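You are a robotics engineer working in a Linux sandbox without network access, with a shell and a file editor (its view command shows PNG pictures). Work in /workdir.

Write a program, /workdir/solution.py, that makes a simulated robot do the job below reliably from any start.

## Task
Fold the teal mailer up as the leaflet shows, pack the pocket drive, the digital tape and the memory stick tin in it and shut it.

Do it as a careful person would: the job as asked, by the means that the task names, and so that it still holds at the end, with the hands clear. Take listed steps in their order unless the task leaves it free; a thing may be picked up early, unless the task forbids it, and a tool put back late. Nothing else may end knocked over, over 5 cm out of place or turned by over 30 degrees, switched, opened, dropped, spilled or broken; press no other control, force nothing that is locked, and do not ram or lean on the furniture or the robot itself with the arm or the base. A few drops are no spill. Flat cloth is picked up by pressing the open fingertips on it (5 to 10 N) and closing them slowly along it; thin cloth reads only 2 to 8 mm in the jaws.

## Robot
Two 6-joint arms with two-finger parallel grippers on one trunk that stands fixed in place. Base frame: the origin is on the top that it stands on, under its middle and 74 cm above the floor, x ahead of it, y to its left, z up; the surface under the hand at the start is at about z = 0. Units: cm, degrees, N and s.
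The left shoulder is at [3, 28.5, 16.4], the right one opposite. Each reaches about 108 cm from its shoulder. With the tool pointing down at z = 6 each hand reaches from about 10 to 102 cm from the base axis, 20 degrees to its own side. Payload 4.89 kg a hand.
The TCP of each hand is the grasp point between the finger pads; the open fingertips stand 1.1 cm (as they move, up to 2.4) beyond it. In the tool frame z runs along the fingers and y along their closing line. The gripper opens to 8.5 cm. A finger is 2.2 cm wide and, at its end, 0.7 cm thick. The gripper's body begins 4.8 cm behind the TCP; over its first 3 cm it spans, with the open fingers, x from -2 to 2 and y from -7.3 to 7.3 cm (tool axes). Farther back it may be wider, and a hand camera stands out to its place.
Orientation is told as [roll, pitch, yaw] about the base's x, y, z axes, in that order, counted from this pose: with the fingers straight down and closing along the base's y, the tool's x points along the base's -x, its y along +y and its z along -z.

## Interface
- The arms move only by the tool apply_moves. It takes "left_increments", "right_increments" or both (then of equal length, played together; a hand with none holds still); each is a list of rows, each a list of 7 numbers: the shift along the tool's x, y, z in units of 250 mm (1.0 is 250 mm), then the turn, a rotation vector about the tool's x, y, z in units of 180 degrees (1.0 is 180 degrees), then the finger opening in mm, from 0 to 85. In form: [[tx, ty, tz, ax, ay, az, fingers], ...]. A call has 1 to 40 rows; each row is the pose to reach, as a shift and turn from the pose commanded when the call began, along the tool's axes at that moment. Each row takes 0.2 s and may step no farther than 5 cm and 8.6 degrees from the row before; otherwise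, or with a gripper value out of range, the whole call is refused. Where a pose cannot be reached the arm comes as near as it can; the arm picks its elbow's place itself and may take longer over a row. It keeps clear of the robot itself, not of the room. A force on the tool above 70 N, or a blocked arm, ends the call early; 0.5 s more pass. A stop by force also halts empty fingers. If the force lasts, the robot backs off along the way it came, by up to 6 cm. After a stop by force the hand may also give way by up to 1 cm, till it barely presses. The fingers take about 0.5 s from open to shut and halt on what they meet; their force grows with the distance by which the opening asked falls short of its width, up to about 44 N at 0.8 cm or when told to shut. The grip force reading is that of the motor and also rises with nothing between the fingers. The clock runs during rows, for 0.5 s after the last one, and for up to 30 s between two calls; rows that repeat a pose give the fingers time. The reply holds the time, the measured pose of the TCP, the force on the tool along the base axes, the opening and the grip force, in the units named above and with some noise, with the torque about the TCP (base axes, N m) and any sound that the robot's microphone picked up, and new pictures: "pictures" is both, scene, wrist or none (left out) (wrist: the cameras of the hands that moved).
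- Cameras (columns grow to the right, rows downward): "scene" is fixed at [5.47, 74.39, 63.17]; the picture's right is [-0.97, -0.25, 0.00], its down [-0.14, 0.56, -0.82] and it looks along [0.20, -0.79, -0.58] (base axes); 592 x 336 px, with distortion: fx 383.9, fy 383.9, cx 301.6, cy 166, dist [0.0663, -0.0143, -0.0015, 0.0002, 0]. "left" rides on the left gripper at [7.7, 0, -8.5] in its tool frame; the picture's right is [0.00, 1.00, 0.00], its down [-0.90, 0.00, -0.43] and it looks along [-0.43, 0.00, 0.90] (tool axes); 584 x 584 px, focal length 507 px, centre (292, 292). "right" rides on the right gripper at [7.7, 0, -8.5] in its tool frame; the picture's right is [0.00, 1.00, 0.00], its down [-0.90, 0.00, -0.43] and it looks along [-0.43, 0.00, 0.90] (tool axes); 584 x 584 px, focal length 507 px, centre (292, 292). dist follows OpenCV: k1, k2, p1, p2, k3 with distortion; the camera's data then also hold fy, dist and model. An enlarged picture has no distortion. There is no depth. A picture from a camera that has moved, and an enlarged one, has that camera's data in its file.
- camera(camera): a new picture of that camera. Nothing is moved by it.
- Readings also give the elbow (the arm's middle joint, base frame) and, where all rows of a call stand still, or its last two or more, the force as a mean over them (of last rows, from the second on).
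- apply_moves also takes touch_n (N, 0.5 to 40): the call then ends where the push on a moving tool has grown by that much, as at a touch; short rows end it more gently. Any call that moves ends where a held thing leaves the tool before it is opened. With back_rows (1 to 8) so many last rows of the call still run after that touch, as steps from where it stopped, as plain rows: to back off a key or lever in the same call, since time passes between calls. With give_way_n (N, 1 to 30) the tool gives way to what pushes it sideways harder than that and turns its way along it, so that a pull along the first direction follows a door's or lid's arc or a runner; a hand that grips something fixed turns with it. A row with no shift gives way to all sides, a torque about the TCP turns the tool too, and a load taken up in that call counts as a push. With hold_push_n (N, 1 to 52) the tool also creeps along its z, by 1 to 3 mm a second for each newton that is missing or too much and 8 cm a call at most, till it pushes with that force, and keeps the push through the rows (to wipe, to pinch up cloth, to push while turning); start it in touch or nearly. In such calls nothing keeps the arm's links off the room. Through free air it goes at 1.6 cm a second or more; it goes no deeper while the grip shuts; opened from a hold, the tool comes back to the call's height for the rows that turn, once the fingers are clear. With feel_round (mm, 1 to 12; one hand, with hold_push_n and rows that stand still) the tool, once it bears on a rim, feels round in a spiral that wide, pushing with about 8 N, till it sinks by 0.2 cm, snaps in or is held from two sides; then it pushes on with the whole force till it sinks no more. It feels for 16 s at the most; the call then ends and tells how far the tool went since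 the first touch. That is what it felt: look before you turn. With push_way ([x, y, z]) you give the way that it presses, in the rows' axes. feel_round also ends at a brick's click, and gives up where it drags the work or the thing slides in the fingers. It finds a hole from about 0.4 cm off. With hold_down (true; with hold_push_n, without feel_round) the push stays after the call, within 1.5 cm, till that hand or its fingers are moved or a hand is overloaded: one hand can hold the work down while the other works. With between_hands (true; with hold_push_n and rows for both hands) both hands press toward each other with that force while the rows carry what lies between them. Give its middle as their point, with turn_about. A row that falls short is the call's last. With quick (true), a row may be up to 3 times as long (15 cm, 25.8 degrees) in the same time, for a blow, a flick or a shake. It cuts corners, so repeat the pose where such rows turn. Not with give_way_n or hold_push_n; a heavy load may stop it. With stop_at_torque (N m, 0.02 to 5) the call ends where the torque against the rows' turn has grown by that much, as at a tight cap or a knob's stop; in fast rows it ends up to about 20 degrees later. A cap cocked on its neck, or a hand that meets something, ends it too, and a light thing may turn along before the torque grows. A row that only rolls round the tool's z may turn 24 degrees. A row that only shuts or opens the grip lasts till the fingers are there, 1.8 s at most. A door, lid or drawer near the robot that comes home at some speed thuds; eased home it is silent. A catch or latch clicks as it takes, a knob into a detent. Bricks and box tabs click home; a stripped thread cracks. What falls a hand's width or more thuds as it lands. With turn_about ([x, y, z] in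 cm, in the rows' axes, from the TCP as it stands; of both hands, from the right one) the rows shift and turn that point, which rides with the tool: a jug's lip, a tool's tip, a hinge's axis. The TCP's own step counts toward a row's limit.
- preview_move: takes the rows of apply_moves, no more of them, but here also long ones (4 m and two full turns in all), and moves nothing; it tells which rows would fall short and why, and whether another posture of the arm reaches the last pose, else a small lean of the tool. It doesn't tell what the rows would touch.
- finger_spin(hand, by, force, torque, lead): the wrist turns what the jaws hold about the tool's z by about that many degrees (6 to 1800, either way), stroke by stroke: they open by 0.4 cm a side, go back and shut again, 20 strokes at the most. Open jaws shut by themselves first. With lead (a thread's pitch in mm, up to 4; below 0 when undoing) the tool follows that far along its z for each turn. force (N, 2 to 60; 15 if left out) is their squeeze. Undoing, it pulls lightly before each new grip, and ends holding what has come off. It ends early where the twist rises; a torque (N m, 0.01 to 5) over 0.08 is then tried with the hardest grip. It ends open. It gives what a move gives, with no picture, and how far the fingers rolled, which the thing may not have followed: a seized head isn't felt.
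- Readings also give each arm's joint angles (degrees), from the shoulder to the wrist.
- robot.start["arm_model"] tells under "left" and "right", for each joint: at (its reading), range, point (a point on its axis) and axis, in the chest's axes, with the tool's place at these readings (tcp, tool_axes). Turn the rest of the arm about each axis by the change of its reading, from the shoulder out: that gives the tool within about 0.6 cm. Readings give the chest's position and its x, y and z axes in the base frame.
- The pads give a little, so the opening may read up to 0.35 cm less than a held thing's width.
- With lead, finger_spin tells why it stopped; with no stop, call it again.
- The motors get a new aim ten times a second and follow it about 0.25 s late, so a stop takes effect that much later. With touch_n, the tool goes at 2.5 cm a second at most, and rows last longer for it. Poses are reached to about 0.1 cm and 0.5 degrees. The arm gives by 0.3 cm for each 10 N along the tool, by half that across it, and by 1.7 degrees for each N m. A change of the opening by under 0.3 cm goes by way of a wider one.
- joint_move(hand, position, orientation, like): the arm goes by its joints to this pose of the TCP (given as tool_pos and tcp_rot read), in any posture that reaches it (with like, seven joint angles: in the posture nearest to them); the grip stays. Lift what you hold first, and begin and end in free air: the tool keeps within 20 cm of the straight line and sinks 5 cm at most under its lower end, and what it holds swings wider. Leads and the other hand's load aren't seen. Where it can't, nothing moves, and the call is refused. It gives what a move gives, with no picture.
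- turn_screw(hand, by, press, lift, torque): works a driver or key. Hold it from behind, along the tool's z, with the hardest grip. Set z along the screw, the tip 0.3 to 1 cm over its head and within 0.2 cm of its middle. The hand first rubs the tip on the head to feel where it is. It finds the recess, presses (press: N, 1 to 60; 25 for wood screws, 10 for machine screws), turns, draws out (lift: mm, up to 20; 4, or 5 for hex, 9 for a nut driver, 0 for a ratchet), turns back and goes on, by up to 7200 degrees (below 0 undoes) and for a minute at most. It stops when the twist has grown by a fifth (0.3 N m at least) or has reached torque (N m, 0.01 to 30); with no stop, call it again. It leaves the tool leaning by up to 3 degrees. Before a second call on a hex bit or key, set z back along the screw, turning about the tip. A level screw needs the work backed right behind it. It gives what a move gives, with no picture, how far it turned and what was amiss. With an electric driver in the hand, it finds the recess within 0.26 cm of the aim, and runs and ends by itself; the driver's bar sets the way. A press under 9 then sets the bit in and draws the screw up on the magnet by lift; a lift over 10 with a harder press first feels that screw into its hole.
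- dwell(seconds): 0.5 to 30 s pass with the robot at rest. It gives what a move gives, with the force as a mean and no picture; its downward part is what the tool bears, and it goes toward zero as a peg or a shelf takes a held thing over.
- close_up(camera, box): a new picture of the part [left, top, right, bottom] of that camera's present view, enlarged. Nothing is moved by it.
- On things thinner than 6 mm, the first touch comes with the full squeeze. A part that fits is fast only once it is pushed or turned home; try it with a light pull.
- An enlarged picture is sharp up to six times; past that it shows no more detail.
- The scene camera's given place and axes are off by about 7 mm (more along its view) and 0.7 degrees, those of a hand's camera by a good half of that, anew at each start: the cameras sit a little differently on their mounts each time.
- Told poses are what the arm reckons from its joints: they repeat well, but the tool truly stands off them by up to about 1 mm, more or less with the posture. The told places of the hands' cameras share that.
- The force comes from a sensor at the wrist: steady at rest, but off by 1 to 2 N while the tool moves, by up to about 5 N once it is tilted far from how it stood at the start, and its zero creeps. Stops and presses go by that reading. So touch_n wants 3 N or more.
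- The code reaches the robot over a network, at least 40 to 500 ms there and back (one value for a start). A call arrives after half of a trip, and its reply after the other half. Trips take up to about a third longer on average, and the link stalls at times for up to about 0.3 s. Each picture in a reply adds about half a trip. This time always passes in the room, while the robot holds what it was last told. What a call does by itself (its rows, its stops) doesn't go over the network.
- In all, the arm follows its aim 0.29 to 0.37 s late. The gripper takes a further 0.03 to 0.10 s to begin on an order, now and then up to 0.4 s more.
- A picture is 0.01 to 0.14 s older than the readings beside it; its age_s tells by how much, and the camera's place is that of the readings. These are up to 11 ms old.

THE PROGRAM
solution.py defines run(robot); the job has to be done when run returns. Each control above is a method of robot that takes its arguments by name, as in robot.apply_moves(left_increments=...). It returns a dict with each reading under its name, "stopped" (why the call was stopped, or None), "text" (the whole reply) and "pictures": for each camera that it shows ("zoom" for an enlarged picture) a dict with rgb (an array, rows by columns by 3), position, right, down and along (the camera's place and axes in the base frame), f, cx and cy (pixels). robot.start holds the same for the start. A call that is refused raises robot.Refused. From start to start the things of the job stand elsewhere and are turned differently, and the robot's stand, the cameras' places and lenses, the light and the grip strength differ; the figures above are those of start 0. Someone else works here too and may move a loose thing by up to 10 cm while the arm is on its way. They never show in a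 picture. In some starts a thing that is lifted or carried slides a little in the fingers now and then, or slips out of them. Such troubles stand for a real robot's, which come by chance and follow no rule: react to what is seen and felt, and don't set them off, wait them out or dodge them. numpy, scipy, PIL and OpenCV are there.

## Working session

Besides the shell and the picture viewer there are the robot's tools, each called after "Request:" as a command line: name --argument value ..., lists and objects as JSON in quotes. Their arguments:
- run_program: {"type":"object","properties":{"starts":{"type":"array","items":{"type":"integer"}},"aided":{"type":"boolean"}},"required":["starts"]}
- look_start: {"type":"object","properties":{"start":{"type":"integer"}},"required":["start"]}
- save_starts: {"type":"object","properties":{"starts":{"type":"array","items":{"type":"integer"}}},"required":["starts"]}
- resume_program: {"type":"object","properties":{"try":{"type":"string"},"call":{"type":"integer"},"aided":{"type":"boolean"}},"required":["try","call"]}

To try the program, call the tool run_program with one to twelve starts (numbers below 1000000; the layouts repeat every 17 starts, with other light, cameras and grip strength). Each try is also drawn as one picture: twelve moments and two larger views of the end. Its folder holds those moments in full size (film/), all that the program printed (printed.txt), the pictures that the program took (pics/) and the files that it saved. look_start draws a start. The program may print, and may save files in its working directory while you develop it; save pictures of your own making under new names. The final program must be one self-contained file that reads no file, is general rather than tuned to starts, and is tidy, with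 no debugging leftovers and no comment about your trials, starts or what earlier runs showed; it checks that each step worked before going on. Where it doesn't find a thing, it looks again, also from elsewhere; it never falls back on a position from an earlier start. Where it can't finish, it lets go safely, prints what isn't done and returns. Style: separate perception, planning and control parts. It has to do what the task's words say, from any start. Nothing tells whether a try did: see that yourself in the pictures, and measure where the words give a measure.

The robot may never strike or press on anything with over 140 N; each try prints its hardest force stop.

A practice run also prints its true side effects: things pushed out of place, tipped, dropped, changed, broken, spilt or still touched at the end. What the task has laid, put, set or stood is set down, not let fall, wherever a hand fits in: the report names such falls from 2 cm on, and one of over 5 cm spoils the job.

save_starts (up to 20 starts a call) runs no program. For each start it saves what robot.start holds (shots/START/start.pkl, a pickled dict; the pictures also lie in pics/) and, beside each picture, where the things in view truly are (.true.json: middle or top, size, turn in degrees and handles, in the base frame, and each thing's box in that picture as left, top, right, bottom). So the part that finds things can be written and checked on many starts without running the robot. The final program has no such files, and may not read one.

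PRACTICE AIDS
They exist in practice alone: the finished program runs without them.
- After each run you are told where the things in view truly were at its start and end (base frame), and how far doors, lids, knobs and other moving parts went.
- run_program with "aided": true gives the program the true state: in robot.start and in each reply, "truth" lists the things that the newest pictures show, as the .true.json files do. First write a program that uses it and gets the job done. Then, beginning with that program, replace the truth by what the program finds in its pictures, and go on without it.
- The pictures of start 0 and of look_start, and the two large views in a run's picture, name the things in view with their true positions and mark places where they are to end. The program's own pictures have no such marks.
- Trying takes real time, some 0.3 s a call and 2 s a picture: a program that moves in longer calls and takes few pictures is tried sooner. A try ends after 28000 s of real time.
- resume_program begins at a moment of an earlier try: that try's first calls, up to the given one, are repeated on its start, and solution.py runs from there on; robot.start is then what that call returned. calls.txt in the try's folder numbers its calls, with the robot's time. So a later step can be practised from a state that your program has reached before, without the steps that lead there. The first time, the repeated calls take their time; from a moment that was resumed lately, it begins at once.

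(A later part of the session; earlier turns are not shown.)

View /workdir/tmp/v.png

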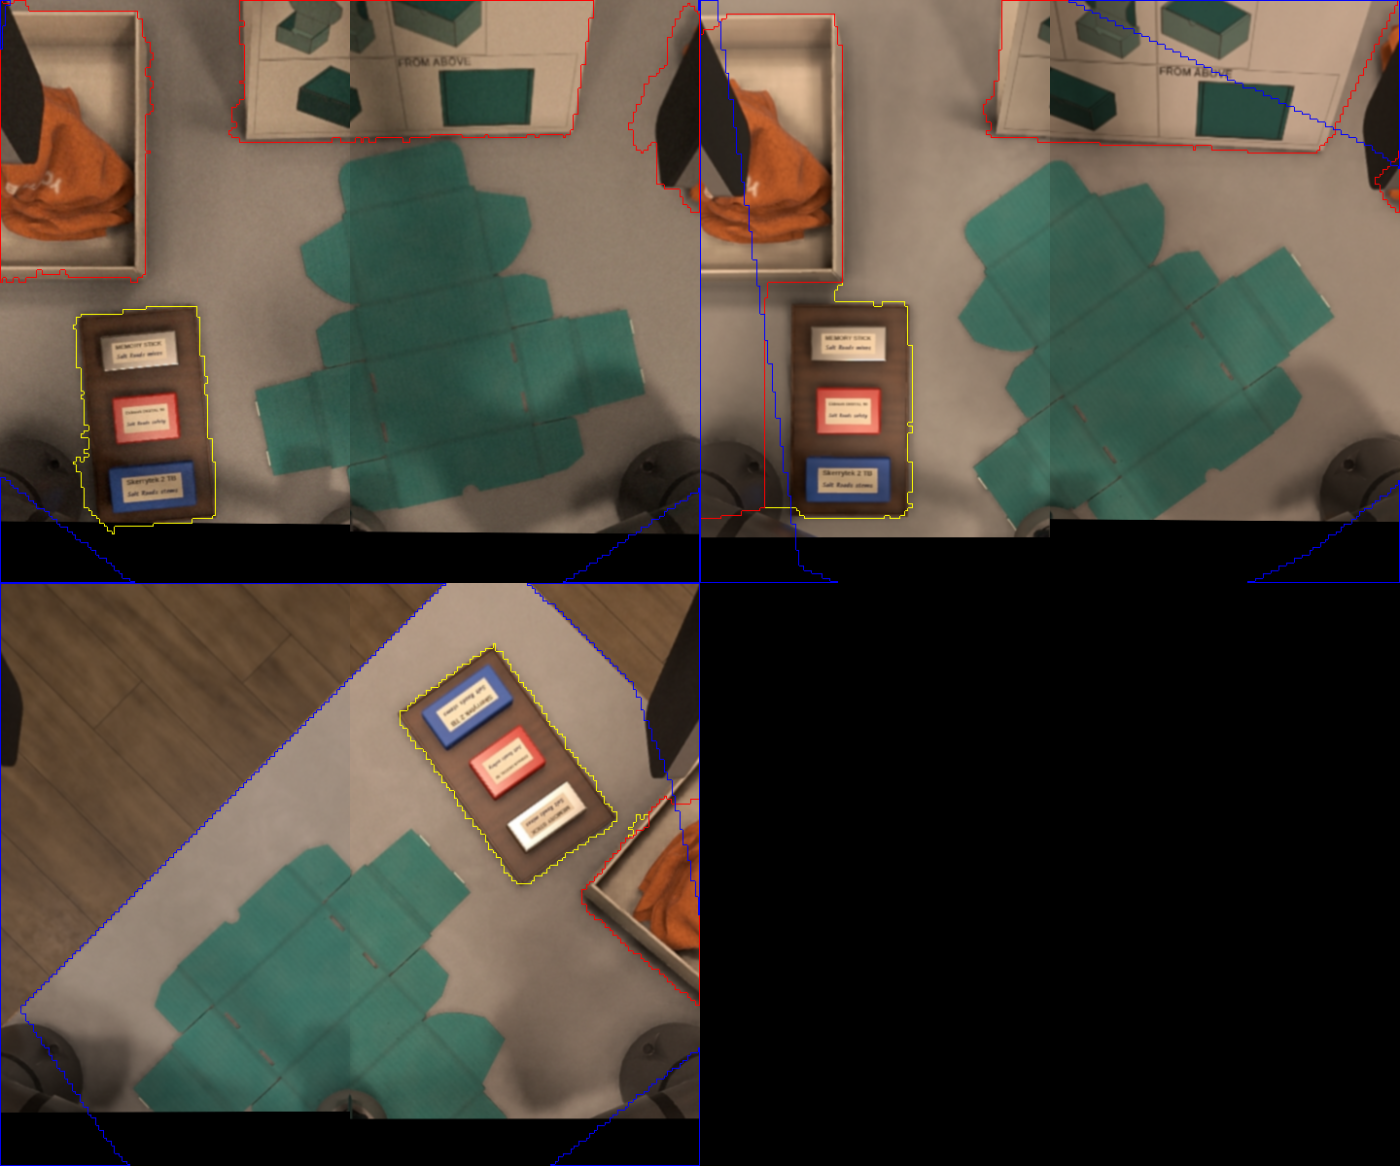

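```bash
cd /workdir && ls src dev && wc -l src/*.py
```

```text
dev:
build.sh
data.py
exp.py
exp_close.py
exp_close2.py
exp_full.py
exp_lid.py
exp_pack.py
exp_roll.py
exp_side.py
geo.py
hooks.py
last.sh
lib0.py
lib1.py
mont.py
mosaic.py
ortho.py
plan_test.py
plan_view.py
show.sh
src_v1
views.py
why.py

src:
10_model.py
20_perception.py
30_planning.py
40_control.py
50_steps.py
60_job.py
  224 src/10_model.py
  275 src/20_perception.py
  184 src/30_planning.py
  122 src/40_control.py
  300 src/50_steps.py
   21 src/60_job.py
 1126 total
```

```bash
cd /workdir && cat src/00*.py src/10_model.py
```

```text
"""Fold the teal mailer, pack the drive, the tape and the tin in it, and shut it.

Parts: model (card and hand geometry), perception, planning, control, and the job's steps.
Lengths are in cm and angles in degrees. The mailer's own axes are u (along its walls,
to the right), v (from the front wall toward the lid) and z, from the middle of its floor.
"""
import collections
import itertools

import cv2
import numpy as np
from scipy import ndimage, optimize, sparse
from scipy.sparse import csgraph
from scipy.spatial.transform import Rotation

# ======================================================================================
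# Model
# ======================================================================================

UP = np.array([0.0, 0.0, 1.0])
HANDS = ('left', 'right')
OTHER = {'left': 'right', 'right': 'left'}
SIGN = {'left': -1, 'right': 1}

# The robot.
SHOULDER = {'left': np.array([6.0, 42.0, 16.4]), 'right': np.array([6.0, -42.0, 16.4])}
UPPER_ARM, FOREARM, WRIST_OFFSET, HAND_LENGTH = 42.5, 39.2, 13.4, 26.6
POST = np.array([(0, 0, 2, 4.4), (0, 0, 6, 4.4), (4.6, 0, 11.5, 3.3), (0, 0, 11.5, 3.5), (-5, 0, 11.5, 3.5),
                 (-1, 0, 16, 2.5), (-2, 0, 20, 2.5), (-4, 0, 25, 3), (-6, 0, 30, 3)], float)
ARM_FEET = np.array([(*SHOULDER[hand][:2], z, 7.6) for hand in HANDS for z in (0, 8, 16)])
TRUNK = np.vstack([POST, ARM_FEET])   # balls: x, y, z, radius
MIDDLE_YAW = {'left': -40, 'right': 40}
TIP = 2.4                    # shut fingertips beyond the TCP
FINGER_HALF_WIDTH = 1.1
PAD = 0.65                   # thickness of a finger's end

# The blank.
CARD = 0.3
FLOOR_U, FLOOR_V = 9.82, 6.15
WALL, WALL_TOP, INNER_WALL, LID, TUCK = 7.1, 0.71, 6.82, 11.97, 6.48
EAR_U, WING_U = 9.5, 8.67

# What goes in, from the bottom of the stack up: length, width, thickness.
ITEMS = {'pocket drive': (10.5, 5.5, 1.6), 'digital tape': (8.0, 5.8, 1.6), 'memory stick tin': (9.5, 4.5, 1.7)}
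LABEL_SHARE = (0.72, 0.57)
TRAY_FLOOR = 0.5


class Failure(Exception):
    """A step could not be done."""


def turn(axis, degrees):
    return Rotation.from_rotvec(np.asarray(axis, float) * np.radians(degrees)).as_matrix()


def heading(degrees):
    return np.array([np.cos(np.radians(degrees)), np.sin(np.radians(degrees))])


def bearing(vector):
    return np.degrees(np.arctan2(vector[1], vector[0]))


def wrap(degrees, about=0.0):
    return (degrees - about + 180.0) % 360.0 - 180.0 + about


def rectangle(u0, u1, v0, v1):
    return [(u0, v0), (u1, v0), (u1, v1), (u0, v1)]


def make_panels():
    """Each panel's parent, outward direction, crease distance and convex outline when flat."""
    top, lid_end = FLOOR_V + WALL, FLOOR_V + WALL + LID
    tuck = [(8.25, lid_end), (8.25, 29.7), (7.7, 31.1), (6.3, lid_end + TUCK)]
    panels = {
        'floor': (None, (0, 0), 0, rectangle(-FLOOR_U, FLOOR_U, -FLOOR_V, FLOOR_V)),
        'front': ('floor', (0, -1), FLOOR_V, rectangle(-EAR_U, EAR_U, -top, -FLOOR_V)),
        'back': ('floor', (0, 1), FLOOR_V, rectangle(-EAR_U, EAR_U, FLOOR_V, top)),
        'lid': ('back', (0, 1), top, rectangle(-WING_U, WING_U, top, lid_end)),
        'tuck': ('lid', (0, 1), lid_end, tuck + [(-u, v) for u, v in tuck[::-1]]),
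    }
    ear = np.array([(EAR_U, 6.45), (15.05, 6.45), (15.05, 11.5), (12.3, 13.0), (EAR_U, 13.0)])
    wing = np.array([(WING_U, 13.5), (11.5, 14.8), (13.3, 16.5), (14.85, 18.7), (14.85, 22.4), (WING_U, 24.6)])
    a, b, c, d = np.cumsum([FLOOR_U, WALL, WALL_TOP, INNER_WALL])
    for side, s in SIGN.items():
        out = (s, 0)
        panels[side + ' front ear'] = ('front', out, EAR_U, ear * (s, -1))
        panels[side + ' back ear'] = ('back', out, EAR_U, ear * (s, 1))
        panels[side + ' wing'] = ('lid', out, WING_U, wing * (s, 1))
        panels[side + ' outer'] = ('floor', out, a, rectangle(s * a, s * b, -6.2, 6.2))
        panels[side + ' top'] = (side + ' outer', out, b, rectangle(s * b, s * c, -5.85, 5.85))
        panels[side + ' inner'] = (side + ' top', out, c, [(s * c, -5.85), (s * d, -5.6), (s * d, 5.6), (s * c, 5.85)])
    return {name: (parent, np.array([*out, 0.0]), crease, np.array([(u, v, CARD / 2) for u, v in outline]))
            for name, (parent, out, crease, outline) in panels.items()}


PANELS = make_panels()


def panel_placements(folds):
    """Rotation and shift of each panel in the mailer's axes, for the given crease angles."""
    placed = {'floor': (np.eye(3), np.zeros(3))}
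    for name, (parent, out, crease, _) in PANELS.items():
        if parent:
            rot, shift = placed[parent]
            fold = turn((out[1], -out[0], 0), folds.get(name, 0.0))
            pivot = out * crease + UP * CARD / 2
            placed[name] = (rot @ fold, shift + rot @ (pivot - fold @ pivot))
    return placed


class Frame:
    """A place and turn on the table."""

    def __init__(self, x, y, yaw):
        self.xy = np.array([x, y], float)
        self.yaw = float(yaw)
        self.rot = turn(UP, yaw)

    def to_base(self, points):
        return np.asarray(points, float) @ self.rot.T + [*self.xy, 0.0]

    def from_base(self, points):
        return (np.asarray(points, float) - [*self.xy, 0.0]) @ self.rot

    def direction(self, uv):
        return self.rot[:2, :2] @ np.asarray(uv, float)


BASE = Frame(0, 0, 0)


def finger_length(opening):
    """How far the fingertips stand beyond the TCP at an opening in mm."""
    return TIP - 5.715 * (0.9954 - np.sqrt(1 - (opening / 114.3 - 0.096) ** 2))


class Pose:
    """A hand's waypoint: where its shut fingertips are, its yaw, the lean of its wrist away
    from over them (a level vector, in degrees), its opening (mm) and the speed to get there."""

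    def __init__(self, tip, yaw, lean=(0, 0), grip=0.0, speed=22.0):
        self.tip = np.array(tip, float)
        self.yaw = float(yaw)
        self.lean = np.array(lean, float)
        self.grip = float(grip)
        self.speed = speed

    @classmethod
    def from_reading(cls, position, rpy, yaw_near):
        rot = Rotation.from_euler('xyz', rpy, degrees=True).as_matrix()
        axis = rot[:, 2]
        lean = axis[:2] / max(np.hypot(*axis[:2]), 1e-9) * np.degrees(np.arccos(min(1.0, axis[2])))
        yaw = bearing((turn((lean[1], -lean[0], 0), 1.0) @ rot)[:, 0])
        return cls(np.array(position) - TIP * axis, wrap(yaw, yaw_near), lean)

    @property
    def rot(self):
        return turn((-self.lean[1], self.lean[0], 0), 1.0) @ turn(UP, self.yaw) * [-1.0, 1.0, -1.0]

    @property
    def tcp(self):
        return self.tip - TIP * self.rot[:, 2]

    def but(self, shift=(0, 0, 0), z=None, **changes):
        values = {'tip': self.tip + shift, 'yaw': self.yaw, 'lean': self.lean, 'grip': self.grip, **changes}
        pose = Pose(**values)
        if z is not None:
            pose.tip[2] = z
        return pose

    def toward(self, goal, part):
        return Pose(self.tip + part * (goal.tip - self.tip), self.yaw + part * (goal.yaw - self.yaw),
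                    self.lean + part * (goal.lean - self.lean), goal.grip)


def hand_pose(hand, frame, point, camera, lean=(0, 0), grip=0.0, speed=22.0, contact=(0, 0, 0)):
    """The pose that brings the tool's point `contact` (tool axes, from the shut fingertips) to
    `point`, with the hand's camera on the side `camera`. All directions are in `frame`."""
    yaw = wrap(bearing(-frame.direction(camera)), MIDDLE_YAW[hand])
    pose = Pose(frame.to_base(point), yaw, frame.direction(lean), grip, speed)
    pose.tip = pose.tip - pose.rot @ contact
    return pose


def on_panel(name, u, v, folds, outside=CARD / 2):
    """Where the blank's point (u, v) on that panel's outer face is, once it is folded so."""
    rot, shift = panel_placements(folds)[name]
    return rot @ [u, v, CARD / 2 - outside] + shift


WRIST_BALL = 13


def arm_balls(hand, tips, rots, grips):
    """Balls round a hand and its forearm for a row of poses, and the angles of its first and last joints."""
    s, count = SIGN[hand], len(tips)
    half, short = np.asarray(grips) / 20, TIP - finger_length(np.asarray(grips))
    fingers = [(0, side * (half + y), short + h, r) for side in (-1, 1)
               for y, h, r in ((0.3, 1.0, 1.3), (0.6, 3.0, 1.5), (1.7, 5.0, 1.9))]
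    body = [(0, -5.3, 9.5, 2), (0, 5.3, 9.5, 2), (0, 0, 9.5, 3), (8, 0, 12.4, 2.6), (-3.8, 0, 12.5, 2),
            (0, 0, 14, 4), (0, 0, 20, 4), (0, 0, HAND_LENGTH, 4.5)]
    local = np.array([np.broadcast_arrays(*ball, half)[:4] for ball in fingers + body]).transpose(2, 0, 1)
    centres = tips[:, None] + np.einsum('nij,nkj->nki', rots, local[..., :3] * (1, 1, -1))
    wrist = centres[:, -1] - SHOULDER[hand]
    spread = np.maximum(np.hypot(wrist[:, 0], wrist[:, 1]), WRIST_OFFSET)
    swing = np.arctan2(wrist[:, 1], wrist[:, 0]) - s * np.arcsin(WRIST_OFFSET / spread)
    across = np.stack([-np.sin(swing), np.cos(swing), np.zeros(count)], 1)
    ahead = np.cross(rots[:, :, 2], across)
    ahead /= np.linalg.norm(ahead, axis=1, keepdims=True)
    knuckle = wrist - 10 * ahead
    cuff = knuckle - s * WRIST_OFFSET * across
    span = np.linalg.norm(cuff, axis=1, keepdims=True)
    along = (span ** 2 + UPPER_ARM ** 2 - FOREARM ** 2) / (2 * span)
    elbow = (along * cuff + np.sqrt(np.maximum(UPPER_ARM ** 2 - along ** 2, 0)) * np.cross(cuff, across)) / span
    arm = np.stack([knuckle, (knuckle + cuff) / 2] + [cuff + part * (elbow - cuff) for part in (0, 0.2, 0.4, 0.6, 0.8, 1)], 1)
    balls = np.concatenate([np.concatenate([centres, local[..., 3:]], 2),
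                            np.concatenate([arm + SHOULDER[hand], np.full(arm.shape[:2] + (1,), 5.0)], 2)], 1)
    roll = np.arctan2(np.sum(rots[:, :, 1] * ahead, 1), -np.sum(rots[:, :, 0] * ahead, 1))
    return balls, np.degrees(swing), np.degrees(roll)

cat: 'src/00*.py': No such file or directory
```

```bash
cd /workdir && cat src/20_perception.py
```

```text
# ======================================================================================
# Perception
# ======================================================================================

class View:
    """A picture of a hand's camera. `mount` is how far that camera sits off its told place
    (turn and shift in its own axes); `blockers` are balls round the robot's own parts."""

    def __init__(self, picture, hand, mount, blockers):
        self.hand, self.mount = hand, mount
        self.told_axes = np.array([picture['right'], picture['down'], picture['along']], float).T
        self.told_place = np.array(picture['position'], float)
        self.focal, self.centre = picture['f'], np.array([picture['cx'], picture['cy']]) - 0.5
        self.rgb = cv2.GaussianBlur(np.asarray(picture['rgb'], np.float32), (0, 0), 0.8)
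        red, green, blue = cv2.split(self.rgb + 4)
        self.teal = (green > 1.3 * red) & (green > 0.92 * blue)
        self.greenness = green - red
        hidden = np.zeros(red.shape, np.uint8)
        depths = (blockers[:, :3] - self.place) @ self.axes[:, 2]
        for ball, depth in zip(blockers, depths):
            if depth > 1.5 * ball[3]:
                fill(hidden, self.project(ball[:3] + 1.15 * ball[3] * BALL_SKIN))
        self.seen = (hidden == 0) | self.teal

    @property
    def axes(self):
        return self.told_axes @ turn(self.mount[:3], 1.0)

    @property
    def place(self):
        return self.told_place + self.told_axes @ self.mount[3:]

    def project(self, points):
        local = (points - self.place) @ self.axes
        return self.centre + self.focal * local[..., :2] / np.maximum(local[..., 2:], 1.0)


BALL_SKIN = np.array([d / np.linalg.norm(d) for d in itertools.product((-1, 0, 1), repeat=3) if any(d)])


def fill(mask, pixels, value=1):
    corners = np.round(np.clip(pixels, -2e4, 2e4) * 16).astype(np.int32)
    cv2.fillConvexPoly(mask, cv2.convexHull(corners), value, shift=4)


def sample(image, pixels):
    """The image's values at these pixels; 0 outside it."""
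    return ndimage.map_coordinates(np.asarray(image, np.float32), [pixels[..., 1], pixels[..., 0]], order=1)


def from_above(view, image, grid):
    """The image as it would lie on the points of `grid`."""
    return cv2.remap(np.asarray(image, np.float32), view.project(grid).astype(np.float32), None, cv2.INTER_LINEAR)


def rim_samples():
    """Points along each panel's rim when flat: the panel's number, the point, the way out."""
    rows = []
    for number, (_, _, _, outline) in enumerate(PANELS.values()):
        for a, b in zip(outline, np.roll(outline, -1, 0)):
            length = np.linalg.norm(b - a)
            out = np.cross(b - a, UP) / length
            out *= np.sign(out @ (a - outline.mean(0)))
            count = int(length / 0.8)
            rows += [(number, *(a + (b - a) * (k + 1) / (count + 1)), *out) for k in range(count)]
    rows = np.array(rows)
    return rows[:, 0].astype(int), rows[:, 1:4], rows[:, 4:]


RIM_PANEL, RIM_POINT, RIM_OUT = rim_samples()


class Mailer:
    """Where the mailer lies and how its creases stand."""

    def __init__(self, frame, folds, placed=None):
        self.frame, self.folds, self.placed = frame, dict(folds), placed or panel_placements(folds)
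        self.rots = frame.rot @ np.array([self.placed[name][0] for name in PANELS])
        self.shifts = frame.to_base([self.placed[name][1] for name in PANELS])

    def moved(self, frame):
        return Mailer(frame, self.folds, self.placed)

    def place(self, panels, points):
        return np.einsum('nij,nj->ni', self.rots[panels], points) + self.shifts[panels]

    def facing(self, view):
        """For each panel, the step from its middle layer to the face that the view sees."""
        return np.sign(np.sum((view.place - self.shifts) * self.rots[:, :, 2], 1))[:, None] * UP * CARD / 2

    def silhouette(self, view, step=1):
        mask = np.zeros(view.teal[::step, ::step].shape, np.uint8)
        corners = [(outline + face) @ rot.T + shift
                   for (*_, outline), face, rot, shift in zip(PANELS.values(), self.facing(view), self.rots, self.shifts)]
        pixels = view.project(np.vstack(corners)) / step
        for polygon in np.split(pixels, np.cumsum([len(c) for c in corners])[:-1]):
            fill(mask, polygon)
        return mask > 0


def overlap(mailer, views, step=4):
    """How well the model's silhouettes cover the teal in the pictures, from 0 to 1."""
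    both = either = 0
    for view in views:
        model, teal = mailer.silhouette(view, step) & view.seen[::step, ::step], view.teal[::step, ::step]
        both, either = both + np.sum(model & teal), either + np.sum(model | teal)
    return both / max(either, 1)


def match_edges(mailer, view, reach):
    """Pairs points of the model's silhouette with the nearest teal edge within `reach` cm."""
    points = RIM_POINT + mailer.facing(view)[RIM_PANEL]
    world = mailer.place(RIM_PANEL, points)
    pixels = view.project(world)
    along = view.project(mailer.place(RIM_PANEL, points + 0.1 * np.cross(RIM_OUT, UP))) - pixels
    outward = view.project(mailer.place(RIM_PANEL, points + 0.1 * RIM_OUT)) - pixels
    normals = along[:, ::-1] * (1, -1) / np.maximum(np.linalg.norm(along, axis=1, keepdims=True), 1e-9)
    normals *= np.where(np.sum(normals * outward, 1, keepdims=True) < 0, -1, 1)
    scale = view.focal / np.linalg.norm(world - view.place, axis=1, keepdims=True)
    open_ground = view.seen & ~mailer.silhouette(view)
    rim = np.all([sample(open_ground, pixels + normals * np.maximum(2.5, way * scale)) > 0.9 for way in (0.2, 0.7)], 0)
    ways = np.linspace(-reach, reach, 41)
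    lines = pixels[:, None] + ways[:, None] * (normals * scale)[:, None]
    inner, outer = lines - 1.5 * normals[:, None], lines + 1.5 * normals[:, None]
    crossing = (sample(view.teal, 2 * inner - lines) > 0.5) & (sample(view.seen & ~view.teal, 2 * outer - lines) > 0.5)
    drop = np.maximum(sample(view.greenness, inner) - sample(view.greenness, outer), 0) * crossing
    best = np.argmax(drop * (1 - 0.5 * np.abs(ways) / reach), 1)
    found = rim & (drop.max(1) > 0)
    targets = lines[np.arange(len(lines)), best]
    return RIM_PANEL[found], points[found], targets[found], (normals / scale)[found]


def refine(mailer, views, loose=None, calibrate=False, reaches=(1.6, 0.8, 0.4)):
    """Fits the mailer's place to the edges of its silhouettes, with the creases in `loose`
    ({name: likely error}) and, if asked, the mounts of the cameras."""
    loose = loose or {}
    mounts = list({view.hand: view.mount for view in views}.values()) if calibrate else []
    prior = np.r_[mailer.frame.xy, mailer.frame.yaw, [mailer.folds.get(name, 0.0) for name in loose], np.zeros(6 * len(mounts))]
    spread = np.r_[5, 5, 10, list(loose.values()), [0.4, 0.4, 0.4, 0.4, 0.4, 0.7] * len(mounts)]
    values = np.concatenate([prior[:3 + len(loose)], *mounts])

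    def build(values):
        for mount, error in zip(mounts, values[3 + len(loose):].reshape(-1, 6)):
            mount[:] = error
        return Mailer(Frame(*values[:3]), {**mailer.folds, **dict(zip(loose, values[3:]))})

    def misfit(values, pairs):
        model = build(values)
        gaps = [np.sum((view.project(model.place(panels, points)) - targets) * normals, 1)
                for view, (panels, points, targets, normals) in zip(views, pairs)]
        gaps = np.concatenate(gaps) / 0.08
        return np.r_[0.4 * np.sign(gaps) * np.sqrt(np.log1p(gaps ** 2)), (values - prior) / spread]

    for reach in reaches:
        pairs = [match_edges(build(values), view, reach) for view in views]
        values = optimize.least_squares(misfit, values, args=(pairs,), x_scale=spread, max_nfev=12).x
    return build(values)


def search_mailer(views, folds):
    """The mailer's rough place, wherever it lies in the pictures; None if there is no teal."""
    view = max(views, key=lambda view: view.teal.sum())
    blobs, count = ndimage.label(view.teal)
    if not count:
        return None
    row, column = ndimage.center_of_mass(blobs == 1 + np.argmax(np.bincount(blobs.ravel())[1:]))
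    ray = view.axes @ [*(([column, row] - view.centre) / view.focal), 1.0]
    middle = (view.place - ray * view.place[2] / ray[2])[:2]
    shape = Mailer(BASE, folds)

    def climb(place, stride):
        score = overlap(shape.moved(Frame(*place)), views, 8)
        while True:
            tries = [place + sign * step for step in np.diag([1, 1, 3]) * stride for sign in (-1, 1)]
            scores = [overlap(shape.moved(Frame(*tried)), views, 8) for tried in tries]
            if max(scores) <= score:
                return score, place
            score, place = max(scores), tries[np.argmax(scores)]

    found = [(0, np.array([*(middle - 4 * heading(yaw + 90)), yaw])) for yaw in range(0, 360, 30)]
    for stride, keep in ((4, 5), (2, 2), (0.7, 1)):
        found = sorted((climb(place, stride) for _, place in found), key=lambda result: -result[0])[:keep]
    return shape.moved(Frame(*found[0][1]))


def search_item(view, name, top, middle, span, yaws, cell):
    """The best match for an item's outline and label at the height `top`: its score and frame."""
    length, width, _ = ITEMS[name]
    ticks = np.arange(-span - length / 2, span + length / 2, cell)
    grid = np.stack([*np.meshgrid(ticks, ticks), np.full((len(ticks),) * 2, top)], -1)
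    red, green, blue = cv2.split(view.rgb + 4)
    is_blue, is_red = blue > 1.4 * red, red / green > 1.25 * np.maximum(green / blue, 1) ** 1.5
    colour = {'pocket drive': is_blue * 2.2 - 0.8, 'digital tape': is_red * 2.2 - 0.8}.get(name, -2.0 * (is_blue | is_red))
    layers = np.dstack([np.log(view.rgb + 12), colour - 2.0 * view.teal])
    layers[[0, -1]] = layers[:, [0, -1]] = np.nan
    best = (-np.inf, None)
    for yaw in yaws:
        frame = Frame(*middle, yaw)
        above = from_above(view, layers, frame.to_base(grid))
        smooth = cv2.GaussianBlur(above[..., :3], (0, 0), 0.1 / cell)
        slopes = [np.nan_to_num(np.abs(np.gradient(smooth, cell, axis=axis)).sum(2)) for axis in (1, 0)]
        score = np.minimum(cv2.blur(np.nan_to_num(above[..., 3]), (round(width / cell), round(length / cell))), 0)
        for share in ((1, 1), LABEL_SHARE):
            size = np.array([width * share[1], length * share[0]]) / cell
            for k in (0, 1):
                edge = np.maximum(slopes[k] - slopes[1 - k], 0)
                side = ndimage.uniform_filter1d(edge / (edge + 1.5), round(size[1 - k]), axis=k)
                score += (np.roll(side, round(size[k] / 2), 1 - k) + np.roll(side, -round(size[k] / 2), 1 - k)) / 8
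        score[np.abs(grid[..., :2]).max(2) > span] = -1
        if score.max() > best[0]:
            best = (score.max(), Frame(*frame.to_base(grid.reshape(-1, 3)[score.argmax()])[:2], yaw))
    return best


def find_item(views, name, floor, middle, span):
    """The frame of an item (v along its length) that lies within `span` of `middle`, or None."""
    top = floor + ITEMS[name][2]
    rough = [(*search_item(view, name, top, middle, span, range(0, 180, 6), 0.25), view) for view in views]
    _, frame, view = max(rough, key=lambda result: result[0])
    score, frame = search_item(view, name, top, frame.xy, 1, frame.yaw + np.arange(-4, 5), 0.06)
    return frame if score > 0.4 else None


class Table:
    """A map of the table: where it is bare, where it ends, and how high things on it may be."""
    CELL = 0.5
    LEVELS = (0, 2.5, 6.5, 11, 18, 27)
    CORNER = np.array([-25.0, -70.0])
    GRID = np.stack(np.meshgrid(np.arange(-25, 90, CELL), np.arange(-70, 70, CELL), [0.0], indexing='ij'), -1)[:, :, 0]

    def __init__(self, views, mailer, items):
        bare = np.any([from_above(view, self._bare(view, mailer), self.GRID) > 0.5 for view in views], 0)
        top = np.zeros(bare.shape, np.uint8)
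        fill(top, np.argwhere(bare)[:, ::-1])
        from_feet, from_post = self._distance_from(ARM_FEET), self._distance_from(POST)
        things = ndimage.binary_opening((top > 0) & ~bare & (from_feet > 2) & (from_post > 2), iterations=5)
        things = ndimage.binary_dilation(things, iterations=4, mask=~bare)
        things = things[tuple(ndimage.distance_transform_edt(top == 0, return_indices=True)[1])]
        heights = things * np.maximum(1.7 * self._distance(~things), 6.5)
        for item in items:
            heights[things & np.all(np.abs(item.from_base(self.GRID)[..., :2]) < (8, 11), axis=2)] = 2.5
        self.flat_room = np.minimum(self._distance(things) - 0.5, from_feet)
        self.low_room = np.minimum(self.flat_room, self._distance_from(POST[:1]))
        self.tall_room = np.minimum(self.flat_room, from_post)
        self.support = self._distance(top == 0)
        self.room_below = np.dstack([self._distance(heights > level) for level in self.LEVELS[:-1]])

    @staticmethod
    def _bare(view, mailer):
        """The smooth, evenly coloured ground round the mailer, and the mailer itself."""
        card = mailer.silhouette(view)
        ring = ndimage.binary_dilation(card, iterations=20) & ~ndimage.binary_dilation(card, iterations=8) & view.seen
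        if not ring.any():
            return card
        tones = np.log(cv2.GaussianBlur(view.rgb, (0, 0), 1.3) + 12)
        tint = np.diff(tones, axis=2)
        plain = view.seen & (np.hypot(*np.gradient(tones.mean(2))) < 0.02)
        plain &= np.abs(tint - np.median(tint[ring], 0)).sum(2) < 0.13
        patches, _ = ndimage.label(ndimage.binary_erosion(plain, iterations=3, border_value=1))
        borders = np.bincount(patches[ring], minlength=patches.max() + 1)
        return ndimage.binary_dilation(card | (patches > 0) & (borders[patches] > 0.06 * ring.sum()), iterations=6)

    def _distance(self, mask):
        if not mask.any():
            return np.full(mask.shape, 99.0)
        return self.CELL * (ndimage.distance_transform_edt(~mask) - ndimage.distance_transform_edt(mask))

    def _distance_from(self, balls):
        return np.min(np.linalg.norm(self.GRID[:, :, None, :2] - balls[:, :2], axis=3) - balls[:, 3], 2)

    def read(self, layer, points):
        cells = np.clip(np.round((points[..., :2] - self.CORNER) / self.CELL).astype(int), 0, np.array(layer.shape[:2]) - 1)
        return layer[cells[..., 0], cells[..., 1]]
```

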